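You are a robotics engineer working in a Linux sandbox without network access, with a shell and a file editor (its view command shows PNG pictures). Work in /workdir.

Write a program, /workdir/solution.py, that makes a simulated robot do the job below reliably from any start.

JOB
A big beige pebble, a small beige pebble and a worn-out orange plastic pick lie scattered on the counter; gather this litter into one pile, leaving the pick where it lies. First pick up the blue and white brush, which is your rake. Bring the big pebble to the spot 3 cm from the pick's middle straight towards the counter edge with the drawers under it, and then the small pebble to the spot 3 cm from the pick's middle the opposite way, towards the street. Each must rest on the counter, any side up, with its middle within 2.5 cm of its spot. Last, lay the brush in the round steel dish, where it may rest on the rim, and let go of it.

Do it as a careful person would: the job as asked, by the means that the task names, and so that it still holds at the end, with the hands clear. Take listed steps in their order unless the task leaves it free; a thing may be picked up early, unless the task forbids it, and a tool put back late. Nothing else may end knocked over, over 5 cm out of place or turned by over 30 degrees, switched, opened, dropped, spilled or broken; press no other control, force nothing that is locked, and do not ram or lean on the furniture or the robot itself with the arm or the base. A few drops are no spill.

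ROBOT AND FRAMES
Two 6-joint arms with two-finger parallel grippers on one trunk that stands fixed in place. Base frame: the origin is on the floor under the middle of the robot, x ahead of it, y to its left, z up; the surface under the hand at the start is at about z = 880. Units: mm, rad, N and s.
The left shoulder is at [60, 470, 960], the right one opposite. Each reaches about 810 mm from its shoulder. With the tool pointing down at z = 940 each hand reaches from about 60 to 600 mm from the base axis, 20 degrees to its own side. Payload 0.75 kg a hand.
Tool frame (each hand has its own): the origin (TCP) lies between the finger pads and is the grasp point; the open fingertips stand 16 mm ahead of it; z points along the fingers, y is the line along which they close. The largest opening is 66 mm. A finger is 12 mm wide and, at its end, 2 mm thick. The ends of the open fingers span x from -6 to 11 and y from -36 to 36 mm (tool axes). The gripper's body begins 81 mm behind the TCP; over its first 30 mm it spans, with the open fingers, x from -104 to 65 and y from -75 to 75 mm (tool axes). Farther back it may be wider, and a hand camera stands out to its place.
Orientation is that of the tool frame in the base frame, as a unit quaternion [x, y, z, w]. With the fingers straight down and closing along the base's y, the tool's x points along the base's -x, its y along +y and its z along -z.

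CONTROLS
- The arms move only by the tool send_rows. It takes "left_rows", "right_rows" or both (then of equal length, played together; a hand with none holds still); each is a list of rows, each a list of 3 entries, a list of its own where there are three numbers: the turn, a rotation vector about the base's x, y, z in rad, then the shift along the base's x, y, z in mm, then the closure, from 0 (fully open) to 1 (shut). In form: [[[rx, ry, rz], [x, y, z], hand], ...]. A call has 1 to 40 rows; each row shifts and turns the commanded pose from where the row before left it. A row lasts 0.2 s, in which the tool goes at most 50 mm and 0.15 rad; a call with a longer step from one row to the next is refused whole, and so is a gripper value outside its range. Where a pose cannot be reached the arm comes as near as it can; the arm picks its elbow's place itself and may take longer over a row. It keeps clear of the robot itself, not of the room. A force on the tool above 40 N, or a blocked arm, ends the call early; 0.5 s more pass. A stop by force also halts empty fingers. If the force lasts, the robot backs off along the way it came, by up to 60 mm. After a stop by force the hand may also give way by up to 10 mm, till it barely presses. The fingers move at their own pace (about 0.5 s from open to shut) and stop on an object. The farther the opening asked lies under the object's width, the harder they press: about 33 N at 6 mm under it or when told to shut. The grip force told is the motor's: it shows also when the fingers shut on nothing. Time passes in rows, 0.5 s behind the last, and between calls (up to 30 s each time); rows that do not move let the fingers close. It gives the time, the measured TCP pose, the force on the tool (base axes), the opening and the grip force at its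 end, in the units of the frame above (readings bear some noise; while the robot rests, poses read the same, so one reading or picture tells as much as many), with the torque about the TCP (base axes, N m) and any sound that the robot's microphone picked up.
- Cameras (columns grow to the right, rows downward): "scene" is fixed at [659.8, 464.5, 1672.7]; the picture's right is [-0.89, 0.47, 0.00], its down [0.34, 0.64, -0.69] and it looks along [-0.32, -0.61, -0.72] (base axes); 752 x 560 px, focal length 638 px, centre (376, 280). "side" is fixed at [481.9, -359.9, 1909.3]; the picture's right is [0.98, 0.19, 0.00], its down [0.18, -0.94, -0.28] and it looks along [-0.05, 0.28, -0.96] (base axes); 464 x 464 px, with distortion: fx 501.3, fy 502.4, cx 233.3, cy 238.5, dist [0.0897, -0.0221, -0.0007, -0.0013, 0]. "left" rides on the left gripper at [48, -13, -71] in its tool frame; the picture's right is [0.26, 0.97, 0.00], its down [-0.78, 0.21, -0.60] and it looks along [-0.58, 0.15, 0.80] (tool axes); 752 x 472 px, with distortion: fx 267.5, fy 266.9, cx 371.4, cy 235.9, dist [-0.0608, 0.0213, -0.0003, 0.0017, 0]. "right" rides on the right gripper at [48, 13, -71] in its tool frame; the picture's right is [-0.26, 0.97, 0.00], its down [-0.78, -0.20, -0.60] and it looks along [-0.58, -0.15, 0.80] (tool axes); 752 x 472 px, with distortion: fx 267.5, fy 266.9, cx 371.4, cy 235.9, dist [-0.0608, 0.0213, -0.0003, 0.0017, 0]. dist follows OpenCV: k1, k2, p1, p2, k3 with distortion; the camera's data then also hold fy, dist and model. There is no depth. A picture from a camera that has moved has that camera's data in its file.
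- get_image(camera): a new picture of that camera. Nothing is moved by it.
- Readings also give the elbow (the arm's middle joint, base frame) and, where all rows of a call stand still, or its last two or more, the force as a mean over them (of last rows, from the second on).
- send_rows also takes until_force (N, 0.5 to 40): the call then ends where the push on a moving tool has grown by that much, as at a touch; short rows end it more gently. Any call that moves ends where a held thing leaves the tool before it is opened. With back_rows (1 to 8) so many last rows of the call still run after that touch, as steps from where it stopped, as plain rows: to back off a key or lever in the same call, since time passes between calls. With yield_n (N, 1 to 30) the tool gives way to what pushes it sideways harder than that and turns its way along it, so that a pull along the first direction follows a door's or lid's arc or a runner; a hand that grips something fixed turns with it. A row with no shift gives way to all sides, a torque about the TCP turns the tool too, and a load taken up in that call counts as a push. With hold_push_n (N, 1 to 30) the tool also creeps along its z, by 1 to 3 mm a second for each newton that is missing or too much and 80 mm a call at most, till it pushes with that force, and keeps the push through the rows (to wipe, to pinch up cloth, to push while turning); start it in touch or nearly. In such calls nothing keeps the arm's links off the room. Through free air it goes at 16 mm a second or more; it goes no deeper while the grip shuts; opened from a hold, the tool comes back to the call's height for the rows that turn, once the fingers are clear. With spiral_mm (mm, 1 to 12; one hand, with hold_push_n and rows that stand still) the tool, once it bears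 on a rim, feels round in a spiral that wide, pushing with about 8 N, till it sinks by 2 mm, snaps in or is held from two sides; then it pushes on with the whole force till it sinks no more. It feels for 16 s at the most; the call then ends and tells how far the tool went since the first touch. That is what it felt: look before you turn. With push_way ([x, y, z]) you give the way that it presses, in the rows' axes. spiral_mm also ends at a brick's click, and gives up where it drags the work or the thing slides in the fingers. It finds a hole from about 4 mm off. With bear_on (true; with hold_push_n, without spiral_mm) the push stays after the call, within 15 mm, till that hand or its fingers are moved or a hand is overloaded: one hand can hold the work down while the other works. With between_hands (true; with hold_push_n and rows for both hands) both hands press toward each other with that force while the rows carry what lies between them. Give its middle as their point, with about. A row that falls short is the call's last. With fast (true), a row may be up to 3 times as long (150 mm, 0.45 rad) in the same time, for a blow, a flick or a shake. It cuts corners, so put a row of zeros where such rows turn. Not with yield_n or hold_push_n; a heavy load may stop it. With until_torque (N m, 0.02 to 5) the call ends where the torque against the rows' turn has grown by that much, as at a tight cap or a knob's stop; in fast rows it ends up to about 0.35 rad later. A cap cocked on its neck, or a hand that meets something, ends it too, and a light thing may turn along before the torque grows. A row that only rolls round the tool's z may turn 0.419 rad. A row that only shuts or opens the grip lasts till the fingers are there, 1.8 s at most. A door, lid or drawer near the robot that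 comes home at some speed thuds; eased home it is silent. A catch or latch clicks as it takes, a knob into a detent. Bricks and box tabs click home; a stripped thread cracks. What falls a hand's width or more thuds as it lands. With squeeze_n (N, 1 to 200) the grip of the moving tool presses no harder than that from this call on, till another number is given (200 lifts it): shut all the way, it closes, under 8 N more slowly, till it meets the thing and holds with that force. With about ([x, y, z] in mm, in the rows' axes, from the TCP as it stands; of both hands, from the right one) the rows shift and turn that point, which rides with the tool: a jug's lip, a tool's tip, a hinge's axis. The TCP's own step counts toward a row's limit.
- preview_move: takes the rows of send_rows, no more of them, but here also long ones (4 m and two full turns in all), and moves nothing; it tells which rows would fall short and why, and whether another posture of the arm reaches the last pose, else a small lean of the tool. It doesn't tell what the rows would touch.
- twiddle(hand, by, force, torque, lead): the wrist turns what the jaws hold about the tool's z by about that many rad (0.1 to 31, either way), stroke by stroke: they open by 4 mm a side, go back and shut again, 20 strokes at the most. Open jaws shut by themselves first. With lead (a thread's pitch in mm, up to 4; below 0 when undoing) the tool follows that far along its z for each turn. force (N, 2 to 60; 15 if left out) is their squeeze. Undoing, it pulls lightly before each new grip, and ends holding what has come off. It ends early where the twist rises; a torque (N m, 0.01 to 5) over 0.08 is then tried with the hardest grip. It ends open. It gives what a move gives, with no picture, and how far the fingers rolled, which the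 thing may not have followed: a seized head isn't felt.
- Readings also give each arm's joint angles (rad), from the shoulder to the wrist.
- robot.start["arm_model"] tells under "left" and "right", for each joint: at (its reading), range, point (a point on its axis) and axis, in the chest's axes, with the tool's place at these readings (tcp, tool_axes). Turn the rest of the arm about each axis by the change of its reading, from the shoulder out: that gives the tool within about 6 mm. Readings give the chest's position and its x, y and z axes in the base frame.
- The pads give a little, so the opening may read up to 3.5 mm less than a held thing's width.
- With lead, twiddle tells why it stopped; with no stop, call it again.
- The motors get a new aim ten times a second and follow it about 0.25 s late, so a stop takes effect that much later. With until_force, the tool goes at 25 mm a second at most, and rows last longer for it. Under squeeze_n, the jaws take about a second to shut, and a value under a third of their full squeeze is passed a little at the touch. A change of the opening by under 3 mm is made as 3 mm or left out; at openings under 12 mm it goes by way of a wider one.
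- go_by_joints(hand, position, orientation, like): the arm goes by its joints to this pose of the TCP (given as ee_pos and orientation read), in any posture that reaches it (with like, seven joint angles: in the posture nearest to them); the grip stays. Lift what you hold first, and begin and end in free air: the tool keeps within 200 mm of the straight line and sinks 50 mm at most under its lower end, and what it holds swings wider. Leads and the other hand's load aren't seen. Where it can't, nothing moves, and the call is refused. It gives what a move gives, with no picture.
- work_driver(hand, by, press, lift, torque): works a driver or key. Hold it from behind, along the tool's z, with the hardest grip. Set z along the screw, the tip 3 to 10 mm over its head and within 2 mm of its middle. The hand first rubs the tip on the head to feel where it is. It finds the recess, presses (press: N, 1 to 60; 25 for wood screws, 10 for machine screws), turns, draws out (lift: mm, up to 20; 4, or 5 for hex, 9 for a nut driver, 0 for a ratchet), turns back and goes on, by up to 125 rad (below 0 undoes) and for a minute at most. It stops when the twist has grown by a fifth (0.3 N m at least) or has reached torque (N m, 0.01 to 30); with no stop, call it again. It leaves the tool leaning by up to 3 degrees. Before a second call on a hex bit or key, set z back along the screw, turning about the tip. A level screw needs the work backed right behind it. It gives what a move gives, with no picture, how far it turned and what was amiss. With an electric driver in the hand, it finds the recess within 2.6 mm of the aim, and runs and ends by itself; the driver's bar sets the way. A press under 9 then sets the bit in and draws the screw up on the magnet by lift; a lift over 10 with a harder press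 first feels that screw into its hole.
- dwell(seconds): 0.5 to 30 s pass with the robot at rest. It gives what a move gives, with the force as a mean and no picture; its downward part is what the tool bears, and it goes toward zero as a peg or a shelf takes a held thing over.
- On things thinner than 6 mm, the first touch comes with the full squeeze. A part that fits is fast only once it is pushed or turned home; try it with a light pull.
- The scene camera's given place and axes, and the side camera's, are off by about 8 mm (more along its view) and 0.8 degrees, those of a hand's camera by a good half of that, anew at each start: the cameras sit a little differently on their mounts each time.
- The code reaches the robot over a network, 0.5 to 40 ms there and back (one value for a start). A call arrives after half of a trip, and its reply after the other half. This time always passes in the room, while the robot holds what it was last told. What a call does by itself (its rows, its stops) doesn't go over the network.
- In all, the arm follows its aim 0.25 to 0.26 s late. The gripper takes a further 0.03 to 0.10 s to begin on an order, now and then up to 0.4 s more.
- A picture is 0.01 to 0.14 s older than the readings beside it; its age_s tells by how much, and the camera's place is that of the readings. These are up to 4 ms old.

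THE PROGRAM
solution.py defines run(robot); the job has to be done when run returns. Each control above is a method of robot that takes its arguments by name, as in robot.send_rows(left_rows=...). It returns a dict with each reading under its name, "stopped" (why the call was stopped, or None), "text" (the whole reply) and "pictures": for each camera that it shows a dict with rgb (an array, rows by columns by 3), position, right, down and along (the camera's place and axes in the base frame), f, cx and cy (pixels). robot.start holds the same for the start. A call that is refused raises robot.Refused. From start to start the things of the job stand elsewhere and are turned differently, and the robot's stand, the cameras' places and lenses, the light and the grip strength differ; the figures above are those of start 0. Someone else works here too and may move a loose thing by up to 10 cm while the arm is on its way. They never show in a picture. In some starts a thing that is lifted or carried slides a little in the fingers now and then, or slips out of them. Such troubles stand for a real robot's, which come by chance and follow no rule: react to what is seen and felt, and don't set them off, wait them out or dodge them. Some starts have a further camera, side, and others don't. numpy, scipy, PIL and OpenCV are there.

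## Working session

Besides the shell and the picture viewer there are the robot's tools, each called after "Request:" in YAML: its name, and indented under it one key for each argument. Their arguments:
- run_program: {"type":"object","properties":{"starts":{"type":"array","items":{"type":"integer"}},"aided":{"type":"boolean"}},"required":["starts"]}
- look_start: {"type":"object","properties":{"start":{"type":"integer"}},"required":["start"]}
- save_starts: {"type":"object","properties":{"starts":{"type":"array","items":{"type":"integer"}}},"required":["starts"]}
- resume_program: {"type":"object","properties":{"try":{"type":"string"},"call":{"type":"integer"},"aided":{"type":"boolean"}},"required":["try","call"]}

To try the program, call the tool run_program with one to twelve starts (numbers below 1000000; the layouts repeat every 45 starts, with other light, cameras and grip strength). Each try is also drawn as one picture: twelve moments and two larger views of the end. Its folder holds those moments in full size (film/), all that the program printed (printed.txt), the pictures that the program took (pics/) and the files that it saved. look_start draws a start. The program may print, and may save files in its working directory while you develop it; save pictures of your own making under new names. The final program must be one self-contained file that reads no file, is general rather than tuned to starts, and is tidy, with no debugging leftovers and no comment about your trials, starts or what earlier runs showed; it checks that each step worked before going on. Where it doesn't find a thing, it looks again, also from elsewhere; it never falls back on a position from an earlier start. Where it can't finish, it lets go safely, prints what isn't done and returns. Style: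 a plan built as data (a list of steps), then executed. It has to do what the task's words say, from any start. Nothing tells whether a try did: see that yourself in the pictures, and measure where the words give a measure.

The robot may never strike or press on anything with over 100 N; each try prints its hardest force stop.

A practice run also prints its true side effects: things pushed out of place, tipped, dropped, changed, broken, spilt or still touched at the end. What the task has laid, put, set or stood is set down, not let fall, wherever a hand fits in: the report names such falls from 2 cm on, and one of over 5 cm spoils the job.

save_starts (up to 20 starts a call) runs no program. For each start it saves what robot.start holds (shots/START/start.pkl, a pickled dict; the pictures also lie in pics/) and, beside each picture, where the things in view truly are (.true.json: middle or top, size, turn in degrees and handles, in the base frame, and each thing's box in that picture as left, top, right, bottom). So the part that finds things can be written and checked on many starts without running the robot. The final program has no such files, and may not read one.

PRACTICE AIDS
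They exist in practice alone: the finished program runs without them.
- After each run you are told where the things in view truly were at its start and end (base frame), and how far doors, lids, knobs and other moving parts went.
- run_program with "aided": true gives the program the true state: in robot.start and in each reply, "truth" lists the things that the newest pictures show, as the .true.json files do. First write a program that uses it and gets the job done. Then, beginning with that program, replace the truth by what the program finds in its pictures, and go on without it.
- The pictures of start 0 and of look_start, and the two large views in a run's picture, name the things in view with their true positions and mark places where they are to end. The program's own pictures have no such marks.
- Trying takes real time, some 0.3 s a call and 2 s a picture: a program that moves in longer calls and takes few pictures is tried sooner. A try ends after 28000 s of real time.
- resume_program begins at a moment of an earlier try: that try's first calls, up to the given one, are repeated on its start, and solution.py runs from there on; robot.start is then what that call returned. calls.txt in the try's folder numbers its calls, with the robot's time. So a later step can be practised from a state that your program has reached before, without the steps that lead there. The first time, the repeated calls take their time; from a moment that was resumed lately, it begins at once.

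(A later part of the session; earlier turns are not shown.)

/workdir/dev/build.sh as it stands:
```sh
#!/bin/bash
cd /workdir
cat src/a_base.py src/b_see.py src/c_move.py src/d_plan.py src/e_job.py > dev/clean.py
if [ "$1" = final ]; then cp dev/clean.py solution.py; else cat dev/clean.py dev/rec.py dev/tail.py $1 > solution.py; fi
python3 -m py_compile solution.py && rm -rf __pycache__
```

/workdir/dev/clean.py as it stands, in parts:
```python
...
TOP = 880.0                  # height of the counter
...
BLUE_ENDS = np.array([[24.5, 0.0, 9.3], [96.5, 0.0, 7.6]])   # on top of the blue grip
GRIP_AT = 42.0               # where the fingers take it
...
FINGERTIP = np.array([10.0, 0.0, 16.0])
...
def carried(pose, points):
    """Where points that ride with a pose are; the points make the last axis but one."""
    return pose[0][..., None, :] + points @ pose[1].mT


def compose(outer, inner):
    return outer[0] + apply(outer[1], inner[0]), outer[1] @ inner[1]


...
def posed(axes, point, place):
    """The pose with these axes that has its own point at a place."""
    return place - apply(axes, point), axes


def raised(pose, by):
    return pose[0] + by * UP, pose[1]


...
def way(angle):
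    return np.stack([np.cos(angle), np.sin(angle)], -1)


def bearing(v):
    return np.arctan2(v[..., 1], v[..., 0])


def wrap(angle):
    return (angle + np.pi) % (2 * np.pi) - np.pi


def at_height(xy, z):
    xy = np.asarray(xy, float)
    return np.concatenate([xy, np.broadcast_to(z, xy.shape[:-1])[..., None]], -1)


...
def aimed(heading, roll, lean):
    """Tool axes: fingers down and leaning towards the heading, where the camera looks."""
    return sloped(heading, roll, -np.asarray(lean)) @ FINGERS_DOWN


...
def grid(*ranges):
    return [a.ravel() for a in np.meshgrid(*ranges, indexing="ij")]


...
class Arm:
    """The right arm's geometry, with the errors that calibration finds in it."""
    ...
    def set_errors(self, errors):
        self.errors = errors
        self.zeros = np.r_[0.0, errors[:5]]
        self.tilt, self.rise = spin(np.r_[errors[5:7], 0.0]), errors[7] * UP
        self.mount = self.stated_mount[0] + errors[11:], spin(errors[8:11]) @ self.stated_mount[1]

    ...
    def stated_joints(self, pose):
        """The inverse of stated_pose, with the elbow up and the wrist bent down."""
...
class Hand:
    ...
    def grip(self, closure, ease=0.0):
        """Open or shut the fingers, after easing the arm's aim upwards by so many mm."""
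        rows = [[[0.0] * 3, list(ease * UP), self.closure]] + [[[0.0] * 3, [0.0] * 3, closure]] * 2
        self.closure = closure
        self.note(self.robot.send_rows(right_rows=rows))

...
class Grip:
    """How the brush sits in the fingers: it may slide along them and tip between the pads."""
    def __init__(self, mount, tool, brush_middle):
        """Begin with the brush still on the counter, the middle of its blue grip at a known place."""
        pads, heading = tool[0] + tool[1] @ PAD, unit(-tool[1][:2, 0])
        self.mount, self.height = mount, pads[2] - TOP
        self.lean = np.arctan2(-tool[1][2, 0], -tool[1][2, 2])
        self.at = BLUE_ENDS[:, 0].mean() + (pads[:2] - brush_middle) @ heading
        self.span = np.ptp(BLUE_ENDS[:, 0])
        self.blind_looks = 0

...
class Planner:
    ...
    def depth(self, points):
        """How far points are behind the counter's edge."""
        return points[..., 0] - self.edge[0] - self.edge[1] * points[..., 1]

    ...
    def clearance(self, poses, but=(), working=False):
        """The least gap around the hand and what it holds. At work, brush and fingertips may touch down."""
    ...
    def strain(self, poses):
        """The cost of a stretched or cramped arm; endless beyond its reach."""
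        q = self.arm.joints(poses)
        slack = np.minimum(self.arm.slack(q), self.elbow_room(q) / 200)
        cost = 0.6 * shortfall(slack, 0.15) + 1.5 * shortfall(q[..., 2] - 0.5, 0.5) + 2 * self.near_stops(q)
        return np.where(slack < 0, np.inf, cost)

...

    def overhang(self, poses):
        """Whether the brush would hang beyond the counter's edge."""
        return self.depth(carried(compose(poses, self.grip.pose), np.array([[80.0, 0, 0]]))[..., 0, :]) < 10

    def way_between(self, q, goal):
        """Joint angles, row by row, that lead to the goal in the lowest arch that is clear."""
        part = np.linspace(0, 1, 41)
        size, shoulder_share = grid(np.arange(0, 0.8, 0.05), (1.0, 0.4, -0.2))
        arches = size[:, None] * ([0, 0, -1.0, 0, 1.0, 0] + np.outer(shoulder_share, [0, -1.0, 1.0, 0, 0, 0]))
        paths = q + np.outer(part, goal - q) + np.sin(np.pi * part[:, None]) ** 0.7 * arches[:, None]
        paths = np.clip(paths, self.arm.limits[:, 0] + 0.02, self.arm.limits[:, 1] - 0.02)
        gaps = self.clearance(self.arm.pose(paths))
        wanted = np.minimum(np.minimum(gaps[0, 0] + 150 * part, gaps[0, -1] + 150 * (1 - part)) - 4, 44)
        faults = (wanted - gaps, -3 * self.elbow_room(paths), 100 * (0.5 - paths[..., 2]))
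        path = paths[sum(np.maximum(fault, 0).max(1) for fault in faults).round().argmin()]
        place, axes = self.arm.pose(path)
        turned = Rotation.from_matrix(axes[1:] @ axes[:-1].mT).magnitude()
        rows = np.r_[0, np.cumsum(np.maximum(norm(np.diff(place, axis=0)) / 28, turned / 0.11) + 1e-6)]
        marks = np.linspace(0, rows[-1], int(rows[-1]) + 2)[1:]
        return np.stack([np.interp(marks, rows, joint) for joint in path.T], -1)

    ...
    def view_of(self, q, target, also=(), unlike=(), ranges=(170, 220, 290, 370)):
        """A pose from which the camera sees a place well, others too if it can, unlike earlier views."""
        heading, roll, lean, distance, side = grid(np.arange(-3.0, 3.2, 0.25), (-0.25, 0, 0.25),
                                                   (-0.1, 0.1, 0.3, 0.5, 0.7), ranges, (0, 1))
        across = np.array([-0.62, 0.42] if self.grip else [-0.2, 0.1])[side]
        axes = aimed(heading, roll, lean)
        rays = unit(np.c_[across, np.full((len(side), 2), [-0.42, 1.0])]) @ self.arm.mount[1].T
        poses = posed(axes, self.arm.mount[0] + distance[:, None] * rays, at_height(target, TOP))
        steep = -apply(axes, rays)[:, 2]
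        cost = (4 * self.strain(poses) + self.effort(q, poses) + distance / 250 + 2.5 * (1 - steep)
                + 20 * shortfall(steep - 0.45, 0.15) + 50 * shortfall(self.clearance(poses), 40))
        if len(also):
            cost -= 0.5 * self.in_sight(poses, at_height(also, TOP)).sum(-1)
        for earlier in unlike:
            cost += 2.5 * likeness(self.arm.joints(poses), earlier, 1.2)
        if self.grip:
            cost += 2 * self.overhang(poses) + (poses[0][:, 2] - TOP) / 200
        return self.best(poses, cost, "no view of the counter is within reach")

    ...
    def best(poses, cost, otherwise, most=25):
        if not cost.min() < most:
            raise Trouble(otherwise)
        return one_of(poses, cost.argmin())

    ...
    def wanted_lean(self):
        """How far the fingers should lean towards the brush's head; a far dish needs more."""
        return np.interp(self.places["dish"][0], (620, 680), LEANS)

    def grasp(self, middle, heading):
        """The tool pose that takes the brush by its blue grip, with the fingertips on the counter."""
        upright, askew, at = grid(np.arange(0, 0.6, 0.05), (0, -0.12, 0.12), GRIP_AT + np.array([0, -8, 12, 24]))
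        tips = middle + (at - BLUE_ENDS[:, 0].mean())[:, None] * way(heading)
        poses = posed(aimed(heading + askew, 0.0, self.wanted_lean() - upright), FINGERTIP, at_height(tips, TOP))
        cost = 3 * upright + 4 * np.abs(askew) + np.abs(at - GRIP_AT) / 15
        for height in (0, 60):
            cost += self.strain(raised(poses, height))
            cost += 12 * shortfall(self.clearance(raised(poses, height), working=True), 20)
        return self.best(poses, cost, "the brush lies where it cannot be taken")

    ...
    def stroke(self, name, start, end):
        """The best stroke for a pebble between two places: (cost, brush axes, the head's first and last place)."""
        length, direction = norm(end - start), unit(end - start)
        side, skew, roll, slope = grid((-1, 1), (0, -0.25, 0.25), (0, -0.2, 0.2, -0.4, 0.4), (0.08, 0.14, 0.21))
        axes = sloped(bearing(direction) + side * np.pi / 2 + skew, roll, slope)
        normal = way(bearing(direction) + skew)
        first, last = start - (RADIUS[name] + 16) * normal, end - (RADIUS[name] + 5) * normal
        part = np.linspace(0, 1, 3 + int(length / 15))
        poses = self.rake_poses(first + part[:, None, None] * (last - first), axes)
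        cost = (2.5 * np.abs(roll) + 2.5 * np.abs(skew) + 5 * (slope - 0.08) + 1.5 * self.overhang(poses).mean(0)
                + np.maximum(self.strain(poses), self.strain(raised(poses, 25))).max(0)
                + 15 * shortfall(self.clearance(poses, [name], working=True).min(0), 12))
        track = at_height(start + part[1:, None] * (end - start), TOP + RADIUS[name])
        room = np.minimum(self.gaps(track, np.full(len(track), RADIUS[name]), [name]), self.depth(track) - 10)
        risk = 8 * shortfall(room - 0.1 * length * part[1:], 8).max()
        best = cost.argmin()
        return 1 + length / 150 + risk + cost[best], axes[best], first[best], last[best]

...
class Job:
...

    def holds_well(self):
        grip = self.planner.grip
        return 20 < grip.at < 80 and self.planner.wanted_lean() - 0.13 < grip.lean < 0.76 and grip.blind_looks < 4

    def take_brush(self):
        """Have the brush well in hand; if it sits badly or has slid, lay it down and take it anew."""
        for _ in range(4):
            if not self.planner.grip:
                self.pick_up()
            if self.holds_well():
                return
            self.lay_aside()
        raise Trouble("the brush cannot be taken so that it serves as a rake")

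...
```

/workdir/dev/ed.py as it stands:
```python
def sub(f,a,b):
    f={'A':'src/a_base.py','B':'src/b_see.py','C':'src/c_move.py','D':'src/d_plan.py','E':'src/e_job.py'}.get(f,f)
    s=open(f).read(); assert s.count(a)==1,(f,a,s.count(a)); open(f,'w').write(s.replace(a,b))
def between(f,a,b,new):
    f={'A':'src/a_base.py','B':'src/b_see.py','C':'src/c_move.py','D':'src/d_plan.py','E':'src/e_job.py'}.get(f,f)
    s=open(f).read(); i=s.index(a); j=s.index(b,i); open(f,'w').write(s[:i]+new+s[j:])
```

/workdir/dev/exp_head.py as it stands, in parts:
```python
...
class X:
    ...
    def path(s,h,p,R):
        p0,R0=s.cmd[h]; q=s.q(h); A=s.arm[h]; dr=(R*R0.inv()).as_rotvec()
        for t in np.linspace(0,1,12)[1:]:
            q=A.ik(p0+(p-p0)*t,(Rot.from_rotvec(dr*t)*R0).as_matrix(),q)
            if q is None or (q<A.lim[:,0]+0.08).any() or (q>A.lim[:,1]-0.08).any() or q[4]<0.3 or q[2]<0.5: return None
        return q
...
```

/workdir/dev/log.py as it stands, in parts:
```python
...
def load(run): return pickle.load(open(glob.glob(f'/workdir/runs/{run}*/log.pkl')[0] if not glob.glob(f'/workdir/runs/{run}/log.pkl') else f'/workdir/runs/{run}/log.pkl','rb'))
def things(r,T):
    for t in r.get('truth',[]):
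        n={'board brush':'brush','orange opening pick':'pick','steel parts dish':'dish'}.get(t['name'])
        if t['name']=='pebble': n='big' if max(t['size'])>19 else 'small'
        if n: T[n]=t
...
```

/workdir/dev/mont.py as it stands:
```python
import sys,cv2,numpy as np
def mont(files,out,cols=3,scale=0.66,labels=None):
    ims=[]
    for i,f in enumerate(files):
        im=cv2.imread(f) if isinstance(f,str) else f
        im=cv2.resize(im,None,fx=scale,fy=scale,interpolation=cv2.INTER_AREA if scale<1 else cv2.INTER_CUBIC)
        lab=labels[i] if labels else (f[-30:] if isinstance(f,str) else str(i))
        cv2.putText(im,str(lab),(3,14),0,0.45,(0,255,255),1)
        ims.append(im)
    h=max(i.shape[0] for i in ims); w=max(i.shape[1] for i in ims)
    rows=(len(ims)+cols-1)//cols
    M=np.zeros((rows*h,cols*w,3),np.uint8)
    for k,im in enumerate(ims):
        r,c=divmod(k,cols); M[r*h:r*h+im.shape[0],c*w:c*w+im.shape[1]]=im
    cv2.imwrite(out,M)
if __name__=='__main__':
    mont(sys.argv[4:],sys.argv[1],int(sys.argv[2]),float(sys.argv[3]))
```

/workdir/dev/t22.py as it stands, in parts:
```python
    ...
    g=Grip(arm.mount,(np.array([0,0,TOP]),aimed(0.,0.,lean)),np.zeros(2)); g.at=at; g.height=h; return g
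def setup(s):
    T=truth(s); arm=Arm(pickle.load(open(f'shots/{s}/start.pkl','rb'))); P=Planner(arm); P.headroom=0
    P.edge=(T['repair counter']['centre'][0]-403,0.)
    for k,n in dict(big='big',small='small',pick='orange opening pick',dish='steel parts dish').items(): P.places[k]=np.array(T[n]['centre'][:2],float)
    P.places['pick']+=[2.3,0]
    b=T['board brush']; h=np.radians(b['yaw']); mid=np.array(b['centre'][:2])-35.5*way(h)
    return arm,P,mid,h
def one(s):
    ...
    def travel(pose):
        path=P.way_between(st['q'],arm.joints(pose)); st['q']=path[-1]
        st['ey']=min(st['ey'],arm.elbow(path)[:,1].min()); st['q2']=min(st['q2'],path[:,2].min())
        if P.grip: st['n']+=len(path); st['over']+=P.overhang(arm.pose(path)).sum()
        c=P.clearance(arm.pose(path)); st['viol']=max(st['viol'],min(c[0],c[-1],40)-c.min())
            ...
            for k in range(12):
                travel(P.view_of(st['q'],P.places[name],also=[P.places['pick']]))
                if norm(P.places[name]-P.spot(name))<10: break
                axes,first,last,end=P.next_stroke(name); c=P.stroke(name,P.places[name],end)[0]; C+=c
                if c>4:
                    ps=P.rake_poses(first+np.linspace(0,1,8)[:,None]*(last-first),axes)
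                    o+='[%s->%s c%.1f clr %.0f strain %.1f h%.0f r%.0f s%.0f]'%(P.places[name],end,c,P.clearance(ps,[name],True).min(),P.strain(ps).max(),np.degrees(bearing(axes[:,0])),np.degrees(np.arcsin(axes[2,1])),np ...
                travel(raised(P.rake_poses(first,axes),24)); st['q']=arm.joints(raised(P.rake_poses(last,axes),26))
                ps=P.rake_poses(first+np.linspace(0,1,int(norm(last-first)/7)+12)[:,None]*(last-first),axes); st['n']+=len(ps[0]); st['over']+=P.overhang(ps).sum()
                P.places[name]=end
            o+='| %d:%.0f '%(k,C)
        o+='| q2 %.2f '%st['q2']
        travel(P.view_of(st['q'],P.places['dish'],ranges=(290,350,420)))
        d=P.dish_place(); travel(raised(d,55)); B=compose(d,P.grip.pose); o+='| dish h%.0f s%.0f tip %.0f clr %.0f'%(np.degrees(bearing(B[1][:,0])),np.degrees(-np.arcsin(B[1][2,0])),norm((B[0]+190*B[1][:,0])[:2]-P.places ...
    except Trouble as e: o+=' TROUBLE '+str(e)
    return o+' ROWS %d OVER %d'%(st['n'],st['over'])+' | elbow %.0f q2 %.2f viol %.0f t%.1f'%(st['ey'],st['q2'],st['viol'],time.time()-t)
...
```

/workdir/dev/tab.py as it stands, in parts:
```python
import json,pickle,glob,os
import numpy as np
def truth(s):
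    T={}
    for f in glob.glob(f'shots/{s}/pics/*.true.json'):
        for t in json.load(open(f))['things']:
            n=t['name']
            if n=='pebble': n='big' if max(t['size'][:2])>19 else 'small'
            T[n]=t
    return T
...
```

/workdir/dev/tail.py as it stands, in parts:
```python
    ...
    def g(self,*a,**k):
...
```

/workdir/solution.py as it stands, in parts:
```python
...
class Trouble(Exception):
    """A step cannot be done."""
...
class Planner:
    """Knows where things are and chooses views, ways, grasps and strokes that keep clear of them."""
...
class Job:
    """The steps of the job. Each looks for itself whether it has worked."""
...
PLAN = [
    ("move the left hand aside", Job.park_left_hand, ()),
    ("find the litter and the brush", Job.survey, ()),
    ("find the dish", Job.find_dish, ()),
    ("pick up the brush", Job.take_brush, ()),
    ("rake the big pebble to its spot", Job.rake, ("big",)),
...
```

```bash
cd /workdir && python3 - <<'E'
exec(open('dev/ed.py').read())
between('D','        upright, askew, at = grid(','        for height in (0, 60):\n            cost += self.strain(raised(poses, height))\n            cost += 12','''        upright, askew, roll, at = grid(np.arange(0, 0.9, 0.05), (0, -0.12, 0.12), (0, -0.15, 0.15, -0.3, 0.3),
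                                        GRIP_AT + np.array([0, -8, 12, 24]))
        tips = at_height(middle + (at - BLUE_ENDS[:, 0].mean())[:, None] * way(heading), TOP + 7 * np.abs(roll))
        poses = posed(aimed(heading + askew, roll, self.wanted_lean() - upright), FINGERTIP, tips)
        cost = 3 * upright + 4 * np.abs(askew) + 25 * np.abs(roll) + np.abs(at - GRIP_AT) / 15
''')
sub('D','return self.best(poses, cost, "the brush lies where it cannot be taken")','return self.best(poses, cost, "the brush lies where it cannot be taken", 45)')
E
dev/build.sh; python3 dev/t29.py; python3 - <<'E'
exec(open('/workdir/dev/t22.py').read().split("def one")[0])
for s in range(45):
    arm,P,mid,h=setup(s); g=P.grasp(mid,h)
    lean=np.arcsin(g[1][:2,2]@way(h)); roll=np.arcsin(g[1][2,1])
    if abs(roll)>0.01 or lean<0.3: print(s,'%.2f %.2f clr %.0f'%(lean,roll,P.clearance(g,working=True)))
E
```

```text
415 0
dropped 12 mid [344. 174.] depth 113 h 24 near {'small': 106}
dropped t7 mid [382. 149.] depth 91 h 0 near {}
635 2
0 0.58 0.15 clr 14
7 0.15 0.00 clr 19
12 0.18 0.00 clr 43
17 0.03 0.00 clr 18
21 0.09 0.00 clr 57
22 0.10 0.00 clr 58
23 -0.01 0.00 clr 56
35 -0.07 0.00 clr 20
42 0.28 0.00 clr 21
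44 0.03 0.00 clr 19
```

```bash
cd /workdir && cat > dev/exp6.py <<'E'


# ---- dev only: upset the program's beliefs and force odd grasps
_grasp=Planner.grasp; _n=[0]; _variant=[0]
def grasp(self,middle,heading):
    _n[0]+=1
    if _n[0]>2 or self.arm is None or _done[0]: return _grasp(self,middle,heading)
    roll,lean={0:(0.3,self.wanted_lean()),1:(-0.3,self.wanted_lean()),2:(0.0,-0.3)}[_variant[0]]
    tips=at_height(middle+(GRIP_AT-BLUE_ENDS[:,0].mean())*way(heading),TOP+7*abs(roll))
    pose=posed(aimed(heading,roll,lean),FINGERTIP,tips)
    print('forced grasp',roll,lean,self.strain(pose),self.strain(raised(pose,60)))
    return pose if np.isfinite(self.strain(pose)+self.strain(raised(pose,60))) else _grasp(self,middle,heading)
Planner.grasp=grasp
_done=[False]
_pick_up=Job.pick_up
def pick_up(self):
    _pick_up(self); _done[0]=True
Job.pick_up=pick_up
def upset(job,name,by):
    job.places[name]=job.places[name]+by; print('upset',name)
def choose(job):
    _variant[0]=int(round(job.places['dish'][1]/-50))%3; print('variant',_variant[0])
def fail(job):
    if _variant[0]==2: raise Trouble('a test')
PLAN[3:3]=[('v',choose,())]
PLAN[5:5]=[('u',upset,('big',[60,-50])),('u',upset,('small',[-40,70]))]
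PLAN[8:8]=[('u',upset,('pick',[50,60])),('f',fail,())]
PLAN[11:11]=[('u',upset,('dish',[-30,80]))]
E
dev/build.sh dev/exp6.py && python3 - <<'E'
exec(open('/workdir/solution.py').read())
print([p[0] for p in PLAN])
E
```

```text
['move the left hand aside', 'find the litter and the brush', 'find the dish', 'v', 'pick up the brush', 'u', 'u', 'rake the big pebble to its spot', 'u', 'f', 'rake the small pebble to its spot', 'u', 'lay the brush in the dish', 'see that the pile still holds', 'draw the hand clear']
```

Request:
run_program:
  starts: [28,36,38]
  aided: true

```text
start 28: the program ran to its end; ended at 270 s after 126 calls; force stops 0; side effects: board brush lies in screw dish, not on its rim; board brush was dropped, not set down; board brush was let fall 85 cm into its place; picture: runs/013_start28/film.png
truly, at the start (base frame, mm): board brush middle [365.0, -190.0, 888.0], turned 56.0 degrees; pebble middle [431.0, 84.0, 885.0], turned -47.0 degrees; repair counter middle [636.0, 226.0, 441.0], turned -90.0 degrees; pebble middle [391.0, 156.0, 884.0], turned 173.0 degrees; steel parts dish middle [590.0, -145.0, 901.0], turned -90.0 degrees; orange opening pick middle [390.0, 17.0, 880.0], turned -90.0 degrees; lid middle [605.0, -28.0, 1090.0], turned 180.0 degrees; cleaning alcohol bottle middle [605.0, -28.0, 986.0], turned -180.0 degrees; heater temperature dial middle [546.0, -410.0, 917.0], turned to 0.0 degrees (shut -135.0, open 135.0); tool drawer middle [417.0, 37.0, 761.0], slid to 0.0 (shut 0.0, open 340.0); yellowed printed case middle [574.0, 204.0, 885.0], turned -91.0 degrees; heater switch middle [550.0, -458.0, 918.0], turned to -9.0 degrees (shut -9.0, open 9.0); screen heater middle [625.0, -385.0, 926.0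], turned -90.0 degrees; ticket drawer middle [416.0, -415.0, 752.0], slid to 0.0 (shut 0.0, open 340.0); lid middle [700.0, -22.0, 1070.0], turned 180.0 degrees; white usb cable middle [623.0, 100.0, 885.0]
truly, at the end (base frame, mm): board brush middle [160.0, -57.0, 52.0], turned -96.0 degrees; pebble middle [340.0, 37.0, 885.0], turned -54.0 degrees; repair counter middle [636.0, 226.0, 441.0], turned -90.0 degrees; pebble middle [391.0, 156.0, 884.0], turned 173.0 degrees; steel parts dish middle [590.0, -145.0, 901.0], turned -90.0 degrees; orange opening pick middle [390.0, 17.0, 880.0], turned -90.0 degrees; lid middle [605.0, -28.0, 1090.0], turned 180.0 degrees
truly, parts that move: heater temperature dial turns from -135 (shut) to 135 (open) degrees: 0 at the start, 0 to 0 on the way, 0 at the end; tool drawer slides from 0 (shut) to 340 (open) mm: 0 at the start, 0 to 0 on the way, 0 at the end; heater switch turns from -9 (shut) to 9 (open) degrees: -9 at the start, -9 to -9 on the way, -9 at the end; ticket drawer slides from 0 (shut) to 340 (open) mm: 0 at the start, 0 to 0 on the way, 0 at the end; screen cleaner trigger turns from 0 (shut) to 20 (open) degrees: -0 at the start, -0 to -0 on the way, -0 at the end; battery drawer slides from 0 (shut) to 340 (open) mm: 0 at the start, 0 to 0 on the way, 0 at the end; hutch socket switch turns from -8 (shut) to 8 (open) degrees: -8 at the start, -8 to -8 on the way, -8 at the end
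variant 0
forced grasp 0.3 0.48 0.0 0.0
upset big
upset small
Trying again: the brush has slipped out of the fingers.
Stopped: not to be found: brush. Not done: rake the big pebble to its spot; u; f; rake the small pebble to its spot; u; lay the brush in the dish; see that the pile still holds; draw the hand clear.

start 36: the program ran to its end; ended at 392 s after 224 calls; force stops 0; side effects: none; picture: runs/013_start36/film.png
truly, at the start (base frame, mm): board brush middle [335.0, -159.0, 888.0], turned -77.0 degrees; pebble middle [403.0, 114.0, 885.0], turned -139.0 degrees; repair counter middle [636.0, 176.0, 441.0], turned -90.0 degrees; pebble middle [334.0, 76.0, 884.0], turned -15.0 degrees; steel parts dish middle [595.0, -209.0, 901.0], turned 173.0 degrees; orange opening pick middle [429.0, -83.0, 880.0], turned -90.0 degrees; yellowed printed case middle [574.0, 154.0, 885.0], turned -91.0 degrees; lid middle [605.0, -78.0, 1090.0], turned 180.0 degrees; cleaning alcohol bottle middle [605.0, -78.0, 986.0], turned -180.0 degrees; heater temperature dial middle [546.0, -460.0, 917.0], turned to 0.0 degrees (shut -135.0, open 135.0); white usb cable middle [623.0, 50.0, 885.0]; silver foil battery middle [625.0, 249.0, 885.0], turned -109.0 degrees; screen heater middle [625.0, -435.0, 926.0], turned -90.0 degrees; usb cable plug middle [681.0, 64.0, 884.0], turned -128.0 degrees; screen cleaner trigger middle [555.0, -589.0, 1060.0], turned to -0.0 degrees (shut 0.0, open 20.0); lid middle [700.0, -72.0, 1070.0], turned 180.0 degrees
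truly, at the end (base frame, mm): board brush middle [562.0, -203.0, 922.0], turned -14.0 degrees; pebble middle [398.0, -81.0, 885.0], turned -159.0 degrees; repair counter middle [636.0, 176.0, 441.0], turned -90.0 degrees; pebble middle [468.0, -82.0, 884.0], turned -22.0 degrees; steel parts dish middle [595.0, -209.0, 901.0], turned 173.0 degrees; orange opening pick middle [429.0, -83.0, 880.0], turned -90.0 degrees; lid middle [605.0, -78.0, 1090.0], turned 180.0 degrees; cleaning alcohol bottle middle [605.0, -78.0, 986.0], turned -180.0 degrees; heater temperature dial middle [546.0, -460.0, 917.0], turned to 0.0 degrees (shut -135.0, open 135.0); screen heater middle [625.0, -435.0, 926.0], turned -90.0 degrees; lid middle [700.0, -72.0, 1070.0], turned 180.0 degrees; screen cleaner trigger middle [555.0, -589.0, 1060.0], turned to -0.0 degrees (shut 0.0, open 20.0); contact cleaner can middle [700.0, -72.0, 977.0], turned 180.0 degrees; hutch socket switch middle [760.0, -257.0, 985.0], turned to -8.0 degrees (shut -8.0, open 8.0)
truly, parts that move: heater temperature dial turns from -135 (shut) to 135 (open) degrees: 0 at the start, 0 to 0 on the way, 0 at the end; screen cleaner trigger turns from 0 (shut) to 20 (open) degrees: -0 at the start, -0 to -0 on the way, -0 at the end; hutch socket switch turns from -8 (shut) to 8 (open) degrees: -8 at the start, -8 to -8 on the way, -8 at the end; heater switch turns from -9 (shut) to 9 (open) degrees: -9 at the start, -9 to -9 on the way, -9 at the end; tool drawer slides from 0 (shut) to 340 (open) mm: 0 at the start, 0 to 0 on the way, 0 at the end; battery drawer slides from 0 (shut) to 340 (open) mm: 0 at the start, 0 to 0 on the way, 0 at the end; ticket drawer slides from 0 (shut) to 340 (open) mm: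 0 at the start, 0 to 0 on the way, 0 at the end
variant 1
forced grasp -0.3 0.48 0.008163949705292179 0.2583351355470217
Trying again: the fingers did not close on the brush.
forced grasp -0.3 0.48 inf inf
upset big
upset small
upset pick
upset dish
Both pebbles lie by the pick and the brush lies in the dish.

start 38: the program ran to its end; ended at 282 s after 152 calls; force stops 0; side effects: none; picture: runs/013_start38/film.png
truly, at the start (base frame, mm): board brush middle [373.0, -283.0, 888.0], turned -93.0 degrees; pebble middle [280.0, 79.0, 885.0], turned 14.0 degrees; repair counter middle [636.0, 126.0, 441.0], turned -90.0 degrees; pebble middle [458.0, -44.0, 884.0], turned -165.0 degrees; steel parts dish middle [609.0, -272.0, 901.0], turned -10.0 degrees; orange opening pick middle [299.0, -68.0, 880.0], turned -90.0 degrees; lid middle [605.0, -128.0, 1090.0], turned 180.0 degrees; cleaning alcohol bottle middle [605.0, -128.0, 986.0], turned -180.0 degrees; yellowed printed case middle [574.0, 104.0, 885.0], turned -91.0 degrees; tool drawer middle [417.0, -63.0, 761.0], slid to 0.0 (shut 0.0, open 340.0); lid middle [700.0, -122.0, 1070.0], turned 180.0 degrees; white usb cable middle [623.0, 0.0, 885.0]; heater temperature dial middle [546.0, -510.0, 917.0], turned to 0.0 degrees (shut -135.0, open 135.0); contact cleaner can middle [700.0, -122.0, 977.0], turned 180.0 degrees; silver foil battery middle [625.0, 199.0, 885.0], turned -109.0 degrees; screen heater middle [625.0, -485.0, 926.0], turned -90.0 degrees
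truly, at the end (base frame, mm): board brush middle [575.0, -264.0, 921.0], turned -3.0 degrees; pebble middle [267.0, -71.0, 885.0], turned 10.0 degrees; repair counter middle [636.0, 126.0, 441.0], turned -90.0 degrees; pebble middle [336.0, -72.0, 884.0], turned -156.0 degrees; steel parts dish middle [609.0, -272.0, 901.0], turned -10.0 degrees; orange opening pick middle [299.0, -68.0, 880.0], turned -90.0 degrees; lid middle [605.0, -128.0, 1090.0], turned 180.0 degrees; cleaning alcohol bottle middle [605.0, -128.0, 986.0], turned -180.0 degrees; lid middle [700.0, -122.0, 1070.0], turned 180.0 degrees; heater temperature dial middle [546.0, -510.0, 917.0], turned to 0.0 degrees (shut -135.0, open 135.0); tool drawer middle [417.0, -63.0, 761.0], slid to 0.0 (shut 0.0, open 340.0); contact cleaner can middle [700.0, -122.0, 977.0], turned 180.0 degrees; screen heater middle [625.0, -485.0, 926.0], turned -90.0 degrees; white usb cable middle [623.0, 0.0, 885.0]; hutch socket switch middle [760.0, -307.0, 985.0], turned to -8.0 degrees (shut -8.0, open 8.0)
truly, parts that move: tool drawer slides from 0 (shut) to 340 (open) mm: 0 at the start, 0 to 0 on the way, 0 at the end; heater temperature dial turns from -135 (shut) to 135 (open) degrees: 0 at the start, 0 to 0 on the way, 0 at the end; hutch socket switch turns from -8 (shut) to 8 (open) degrees: -8 at the start, -8 to -8 on the way, -8 at the end; screen cleaner trigger turns from 0 (shut) to 20 (open) degrees: -0 at the start, -0 to -0 on the way, -0 at the end; heater switch turns from -9 (shut) to 9 (open) degrees: -9 at the start, -9 to -9 on the way, -9 at the end; battery drawer slides from 0 (shut) to 340 (open) mm: 0 at the start, 0 to 0 on the way, 0 at the end
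variant 0
forced grasp 0.3 0.48 0.0 0.0
upset big
upset small
upset pick
upset dish
Both pebbles lie by the pick and the brush lies in the dish.
```

```bash
cd /workdir && python3 dev/sum.py 013 | cut -c1-250; python3 dev/log.py 013_start28 60 135 2 | cut -c1-190
```

```text
013_start28 270s looks 52 strokes bb | big 28 small 142 brush-dish 439 t141 |  | tip3.9 w12.5 | 121:): the held thing left the tool;
     27/39 28/40 27/40 28/40x3 25/40 -x24
     variant 0 forced grasp 0.3 0.48 0.0 0.0 upset big upset small T: the brush has slipped out of the fingers. Stopped: not to be found: brush. Not done: rake the big pebble to its spot; u; f; rake the small pebble to its spot; u; lay the brush in t
013_start36 392s looks 66 strokes bbbssss | big 2 small 9 brush-dish 34 t21 |  | tip3.3 w0.0 tip-0.6 w13.8 tip-0.5 w13.8 | 
     19/41 -x2 28/41x10 29/42x6 28/42x21 -x2
     variant 1 forced grasp -0.3 0.48 0.008163949705292179 0.2583351355470217 T: the fingers did not close on the brush. forced grasp -0.3 0.48 inf inf upset big upset small upset pick upset dish
013_start38 282s looks 53 strokes bbss | big 4 small 8 brush-dish 35 t86 |  | tip3.7 w12.6 | 
     28/43x5 29/43x17 27/43x9 -x2
     variant 0 forced grasp 0.3 0.48 0.0 0.0 upset big upset small upset pick upset dish
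 60  92s rows 8 close 0.30 w 46.1 F [13.7, 11.5, -0.7] None 
 62  92s look z974 w46.1  br 365,-190,888 y56 t0 foot0 
 63  92s find big 440,77 small 400,150 pick 400,10 brush 348,-226 dish 593,-154 
 64  96s rows 17 close 0.30 w 46.1 F [13.7, 5.4, -0.1] None 
 66  96s look z958 w46.1  br 365,-190,888 y56 t0 foot0 
 67  97s rows 4 close 0.50 w 33.0 F [1.5, 1.4, 6.3] None 
 68  97s go z918.1 err [0.7 0.1 0.1] br 365,-190,888 y56 t0 foot0 
 69  99s rows 4 close 0.50 w 33.0 F [3.0, -1.0, 6.8] None 
 70  99s go z906.1 err [ 0.  -0.2 -0.3] br 365,-190,888 y56 t0 foot0 
 71 100s rows 4 close 0.50 w 32.6 F [2.0, -2.7, 14.8] None 
 72 100s go z898.9 err [-0.1 -0.8  3.2] br 365,-190,888 y56 t0 foot0 
 73 101s rows 3 close 0.50 w 12.5 F [-0.7, 0.1, 3.6] None 
 75 103s rows 5 close 1.00 w 12.5 F [-0.1, -0.4, -9.6] None 
 76 103s go z935.1 err [-0.5  1.4  2.4] br 365,-188,925 y57 t14 foot34 
 77 106s rows 12 close 1.00 w 12.5 F [-16.8, -16.0, -3.0] None 
 79 106s look z972 w12.5 grip 27.3 39.5 br 447,86,969 y70 t20 foot59 
 80 108s rows 5 close 1.00 w 12.5 F [-14.0, -21.3, -6.4] None 
 82 108s look z984 w12.5 grip 27.6 39.6 br 438,98,970 y59 t30 foot76 
 83 113s rows 22 close 1.00 w 12.5 F [14.7, 19.2, 3.1] None 
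 85 113s look z1009 w12.5 grip 27.4 39.6 br 341,-27,968 y-180 t55 foot28 
 86 122s rows 40 close 1.00 w 12.2 F [9.3, 12.0, 1.4] None 
 88 122s look z1049 w12.2 grip 27.7 40.0 br 395,-46,1008 y-46 t35 foot70 
 89 125s rows 13 close 1.00 w 12.2 F [7.9, 17.1, 6.6] None 
 91 125s look z1076 w12.2 grip 27.6 39.9 br 334,-62,1062 y15 t33 foot170 
 92 125s find big 438,77 small 398,149 pick 398,9 brush 348,-226 dish 593,-154 
 93 125s STROKE big [438.6  77.7]->[351.9  32.3] h115 r-23 s7 
 94 130s rows 19 close 1.00 w 12.5 F [-20.4, -16.2, -4.0] None 
 96 130s look z946 w12.5 grip 27.7 40.0 br 486,24,923 y116 t57 foot19 
 97 132s rows 4 close 1.00 w 12.5 F [-1.6, -3.0, 2.9] None    TRUE big 430,84 small 391,156 pick 390,17
 98 132s go z927.2 err [-1.  -1.2 -4.3] br 482,22,901 y116 t57 foot-1 
 99 133s rows 2 close 1.00 w 12.5 F [23.4, 18.5, 0.0] None 
100 133s go z923.7 err [ 0.5 -0.3  3.2] br 480,21,905 y116 t57 foot3 
101 134s rows 3 close 1.00 w 12.5 F [21.6, 17.2, 0.4] None    TRUE big 429,83 small 391,156 pick 390,17
102 134s go z922.2 err [1.2 0.3 1.6] br 477,20,902 y116 t58 foot1 
103 136s rows 5 close 1.00 w 12.5 F [19.0, 14.1, -0.5] None    TRUE big 404,72 small 391,156 pick 390,17
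104 136s go z922.2 err [-0.2  0.9 -0.8] br 453,8,901 y117 t57 foot1 
105 137s rows 5 close 1.00 w 12.5 F [17.4, 13.7, -1.3] None    TRUE big 383,61 small 391,156 pick 390,17
106 137s go z922.2 err [-1.3  0.4 -0.2] br 429,-4,902 y117 t57 foot3 
107 139s rows 5 close 1.00 w 12.5 F [17.0, 13.3, -0.8] None    TRUE big 364,49 small 391,156 pick 390,17
108 139s go z922.2 err [ 1.4 -0.5 -0.6] br 410,-17,902 y117 t58 foot3 
109 140s rows 5 close 1.00 w 12.5 F [15.2, 12.7, -1.9] None    TRUE big 340,38 small 391,156 pick 390,17
110 140s go z922.2 err [-0.4 -0.4 -1.2] br 386,-28,902 y117 t58 foot3 
111 141s rows 3 close 1.00 w 12.5 F [-13.6, -11.0, -2.2] None    TRUE big 340,37 small 391,156 pick 390,17
112 141s go z926.2 err [-1.   1.5  0.9] br 391,-24,908 y117 t58 foot9 
113 142s rows 3 close 1.00 w 12.5 F [-1.8, 0.0, -9.4] None 
114 142s go z948.2 err [ 0.3  0.8 -1.4] br 394,-24,927 y117 t58 foot29 
116 144s rows 7 close 1.00 w 12.5 F [-11.4, -16.1, -6.5] None 
118 144s look z999 w12.5 grip 24.6 39.6 br 245,-24,978 y145 t35 foot75 
119 144s find big 344,30 small 394,145 pick 397,9 brush 348,-226 dish 593,-154 
120 144s STROKE big [344.4  30.6]->[362.3  10. ] h41 r0 s5 
121 146s rows 18 close 1.00 w 0.0 F [-9.6, -11.9, -5.4] stopped in row 2 (right hand): the held thing left the tool; the commanded pose is now the measured one 
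122 147s rows 3 close 0.30 w 46.7 F [-1.0, -0.1, -8.1] None 
123 148s rows 3 close 0.30 w 46.7 F [-0.4, 0.7, -7.7] None 
124 150s rows 6 close 0.30 w 46.7 F [-6.2, -15.9, -1.7] None 
126 150s look z971 w46.7  br 160,-57,52 y-96 t141 foot-842 
127 156s rows 27 close 0.30 w 46.7 F [7.7, 19.8, 8.6] None 
129 156s look z1091 w46.7  br 160,-57,52 y-96 t141 foot-842 
130 159s rows 15 close 0.30 w 46.7 F [-7.2, -14.2, -8.3] None 
132 159s look z1094 w46.7  br 160,-57,52 y-96 t141 foot-842 
133 166s rows 29 close 0.30 w 46.7 F [-8.7, -15.2, -9.3] None 
135 166s look z1084 w46.7  br 160,-57,52 y-96 t141 foot-842 
```

View /workdir/runs/013_start28/film.png

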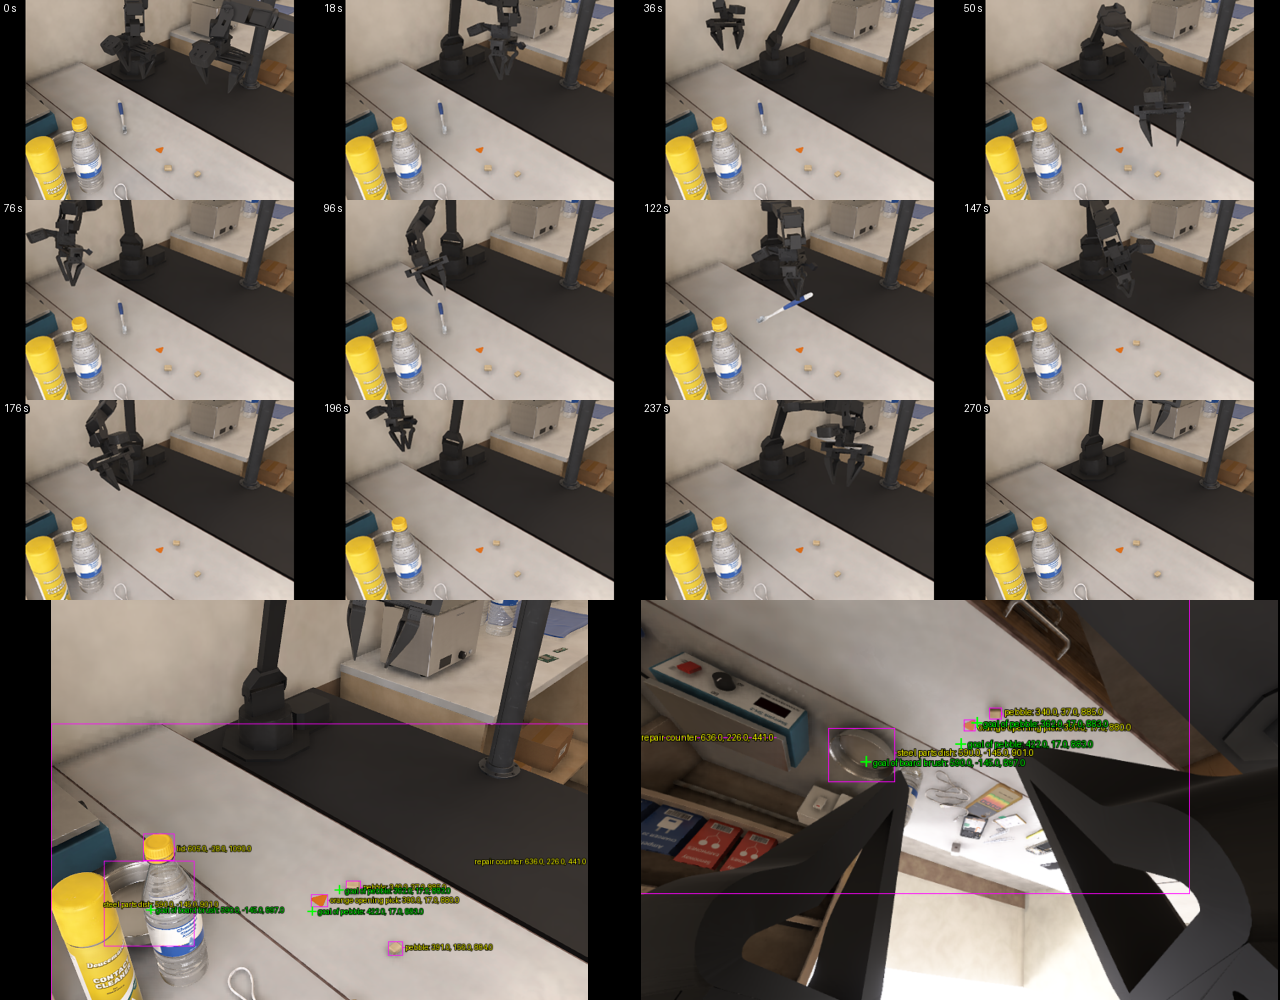

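```bash
cd /workdir && cat > dev/t30.py <<'E'
exec(open('dev/log.py').read().split("if __name__")[0])
import os
for d in sorted(sum((glob.glob(f'runs/{a}*') for a in sys.argv[1:]),[])):
    if not os.path.exists(d+'/log.pkl'): continue
    L=load(os.path.basename(d)); arm=Arm(L[0][2]); g=None; T={}; pend=None; off=np.zeros(2)
    for i,(nm,k,r) in enumerate(L):
        things(r,T)
        if 'errors' in k:
            if len(k['errors'])==14: arm.set_errors(k['errors'])
            if 'pick' in k['places'] and 'pick' in T: off=np.array(T['pick']['centre'][:2])-k['places']['pick']
            if k['grip']:
                g=Grip(arm.mount,(np.array([0,0,TOP]),aimed(0.,0.,k['grip'][0])),np.zeros(2)); g.at,g.height=k['grip'][1:3]
        if nm=='send_rows' and r['stopped'] and 'left the tool' in r['stopped'] and g:
            q=arm.stated_joints((np.array(r['right_ee_pos']),Rotation.from_quat(r['right_orientation']).as_matrix()))
            B=compose(arm.pose(q),g.pose); c=B[0]+95*B[1][:,0]; pend=(i,c,bearing(B[1][:,0]),g.lean,r['stopped'][:20],len(k['right_rows']),-B[1][2,0])
        if pend and nm=='mark:find' or (pend and i==len(L)-1):
            b=T['brush']; e=np.array(b['centre'][:2])-off-pend[1][:2]; h=pend[2]
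            print(os.path.basename(d),pend[0],pend[4],'of',pend[5],'height %.0f lean %.0f slope %.0f'%(pend[1][2]-TOP,np.degrees(pend[3]),np.degrees(pend[6])),'along %.0f across %.0f turn %.0f tilt %d'%(e@way(h),e@way(h+np.pi/2),np.degrees(wrap(np.radians(b['yaw'])-h)),b['tilt'])); pend=None
E
python3 dev/t30.py 009 010 011 012 013
```

```text
009_start5 77 stopped in row 8 (ri of 10 height 69 lean 41 slope 11 along -67 across -30 turn -20 tilt 11
009_start5 187 stopped in row 5 (ri of 8 height 68 lean 41 slope 8 along -60 across -29 turn -11 tilt 11
011_start60 206 stopped in row 6 (ri of 9 height 68 lean 30 slope 11 along -42 across -19 turn -16 tilt 11
012_start12 104 stopped in row 5 (ri of 5 height 52 lean 10 slope -16 along 0 across -1 turn -1 tilt 11
012_start44 302 stopped in row 5 (ri of 5 height 23 lean 45 slope 17 along 0 across 5 turn -2 tilt 0
013_start28 121 stopped in row 2 (ri of 18 height 91 lean 25 slope 7 along 38 across 77 turn 121 tilt 141
```

```bash
cd /workdir && python3 - <<'E'
exec(open('dev/ed.py').read())
sub('dev/t22.py',"st['over']+=P.overhang(arm.pose(path)).sum()","st['over']+=danger(P,arm.pose(path)).sum()")
sub('dev/t22.py',"st['over']+=P.overhang(ps).sum()","st['over']+=danger(P,ps).sum()")
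sub('dev/t22.py',"def setup(s):","""def danger(P,poses):
    m=carried(compose(poses,P.grip.pose),np.array([[88.,0,0]]))[...,0,:]
    return P.depth(m)<8+0.2*(m[...,2]-TOP)
def setup(s):""")
E
tot(){ awk '{for(i=1;i<=NF;i++){if($i=="ROWS")r+=$(i+1); if($i=="OVER")o+=$(i+1)}} END{print r,o,o/r}' $1; }
OMP_NUM_THREADS=1 python3 dev/t22.py > /tmp/a.txt; tot /tmp/a.txt
python3 - <<'E'
exec(open('dev/ed.py').read())
between('D','    def overhang(self, poses):','    def way_between','''    def overhang(self, poses):
        """How likely (0 to 1) the brush would fall off the counter if it slipped out of the fingers."""
        middle = carried(compose(poses, self.grip.pose), np.array([[88.0, 0, 0]]))[..., 0, :]
        return np.clip(1 - (self.depth(middle) - 0.25 * (middle[..., 2] - TOP)) / 50, 0, 1)

''')
sub('D','1.5 * self.overhang(poses).mean(0)','2.5 * self.overhang(poses).mean(0)')
sub('D','cost += 2 * self.overhang(poses)','cost += 4 * self.overhang(poses)')
E
OMP_NUM_THREADS=1 python3 dev/t22.py > /tmp/b.txt; tot /tmp/b.txt; paste <(grep -o "ROWS [0-9]* OVER [0-9]*" /tmp/a.txt) <(grep -o "ROWS [0-9]* OVER [0-9]*" /tmp/b.txt) | awk '{print NR-1,$0}' | awk '$5>20 || $9>20'; grep -c TROUBLE /tmp/b.txt
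```

```text
13567 688 0.0507113
13792 325 0.0235644
0 ROWS 395 OVER 29	ROWS 437 OVER 4
1 ROWS 294 OVER 77	ROWS 293 OVER 37
2 ROWS 172 OVER 27	ROWS 190 OVER 27
5 ROWS 291 OVER 32	ROWS 275 OVER 0
7 ROWS 505 OVER 22	ROWS 538 OVER 1
10 ROWS 337 OVER 30	ROWS 360 OVER 30
13 ROWS 411 OVER 25	ROWS 419 OVER 13
19 ROWS 268 OVER 47	ROWS 262 OVER 0
32 ROWS 326 OVER 59	ROWS 303 OVER 65
34 ROWS 229 OVER 21	ROWS 230 OVER 18
38 ROWS 221 OVER 35	ROWS 248 OVER 0
41 ROWS 305 OVER 29	ROWS 299 OVER 25
42 ROWS 469 OVER 60	ROWS 458 OVER 39
43 ROWS 254 OVER 36	ROWS 264 OVER 0
0
```

```bash
cd /workdir && python3 - <<'E'
exec(open('dev/ed.py').read())
sub('D','''        self.lean = np.arctan2(-tool[1][2, 0], -tool[1][2, 2])
''','''        self.lean, self.roll = np.arctan2(-tool[1][2, 0], -tool[1][2, 2]), np.arcsin(tool[1][2, 1])
''')
between('E','    def holds_well(self):','    def take_brush','''    def holds_well(self):
        grip = self.planner.grip
        return (self.planner.wanted_lean() - 0.13 < grip.lean < 0.76 and abs(grip.roll) < 0.1
                and 20 < grip.at < 80 and grip.blind_looks < 4)

''')
sub('dev/exp6.py',"_variant[0]=int(round(job.places['dish'][1]/-50))%3;","_variant[0]=2 if job.places['dish'][1]<-200 else 1;")
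E
dev/build.sh dev/exp6.py
```

```text
(no output)
```

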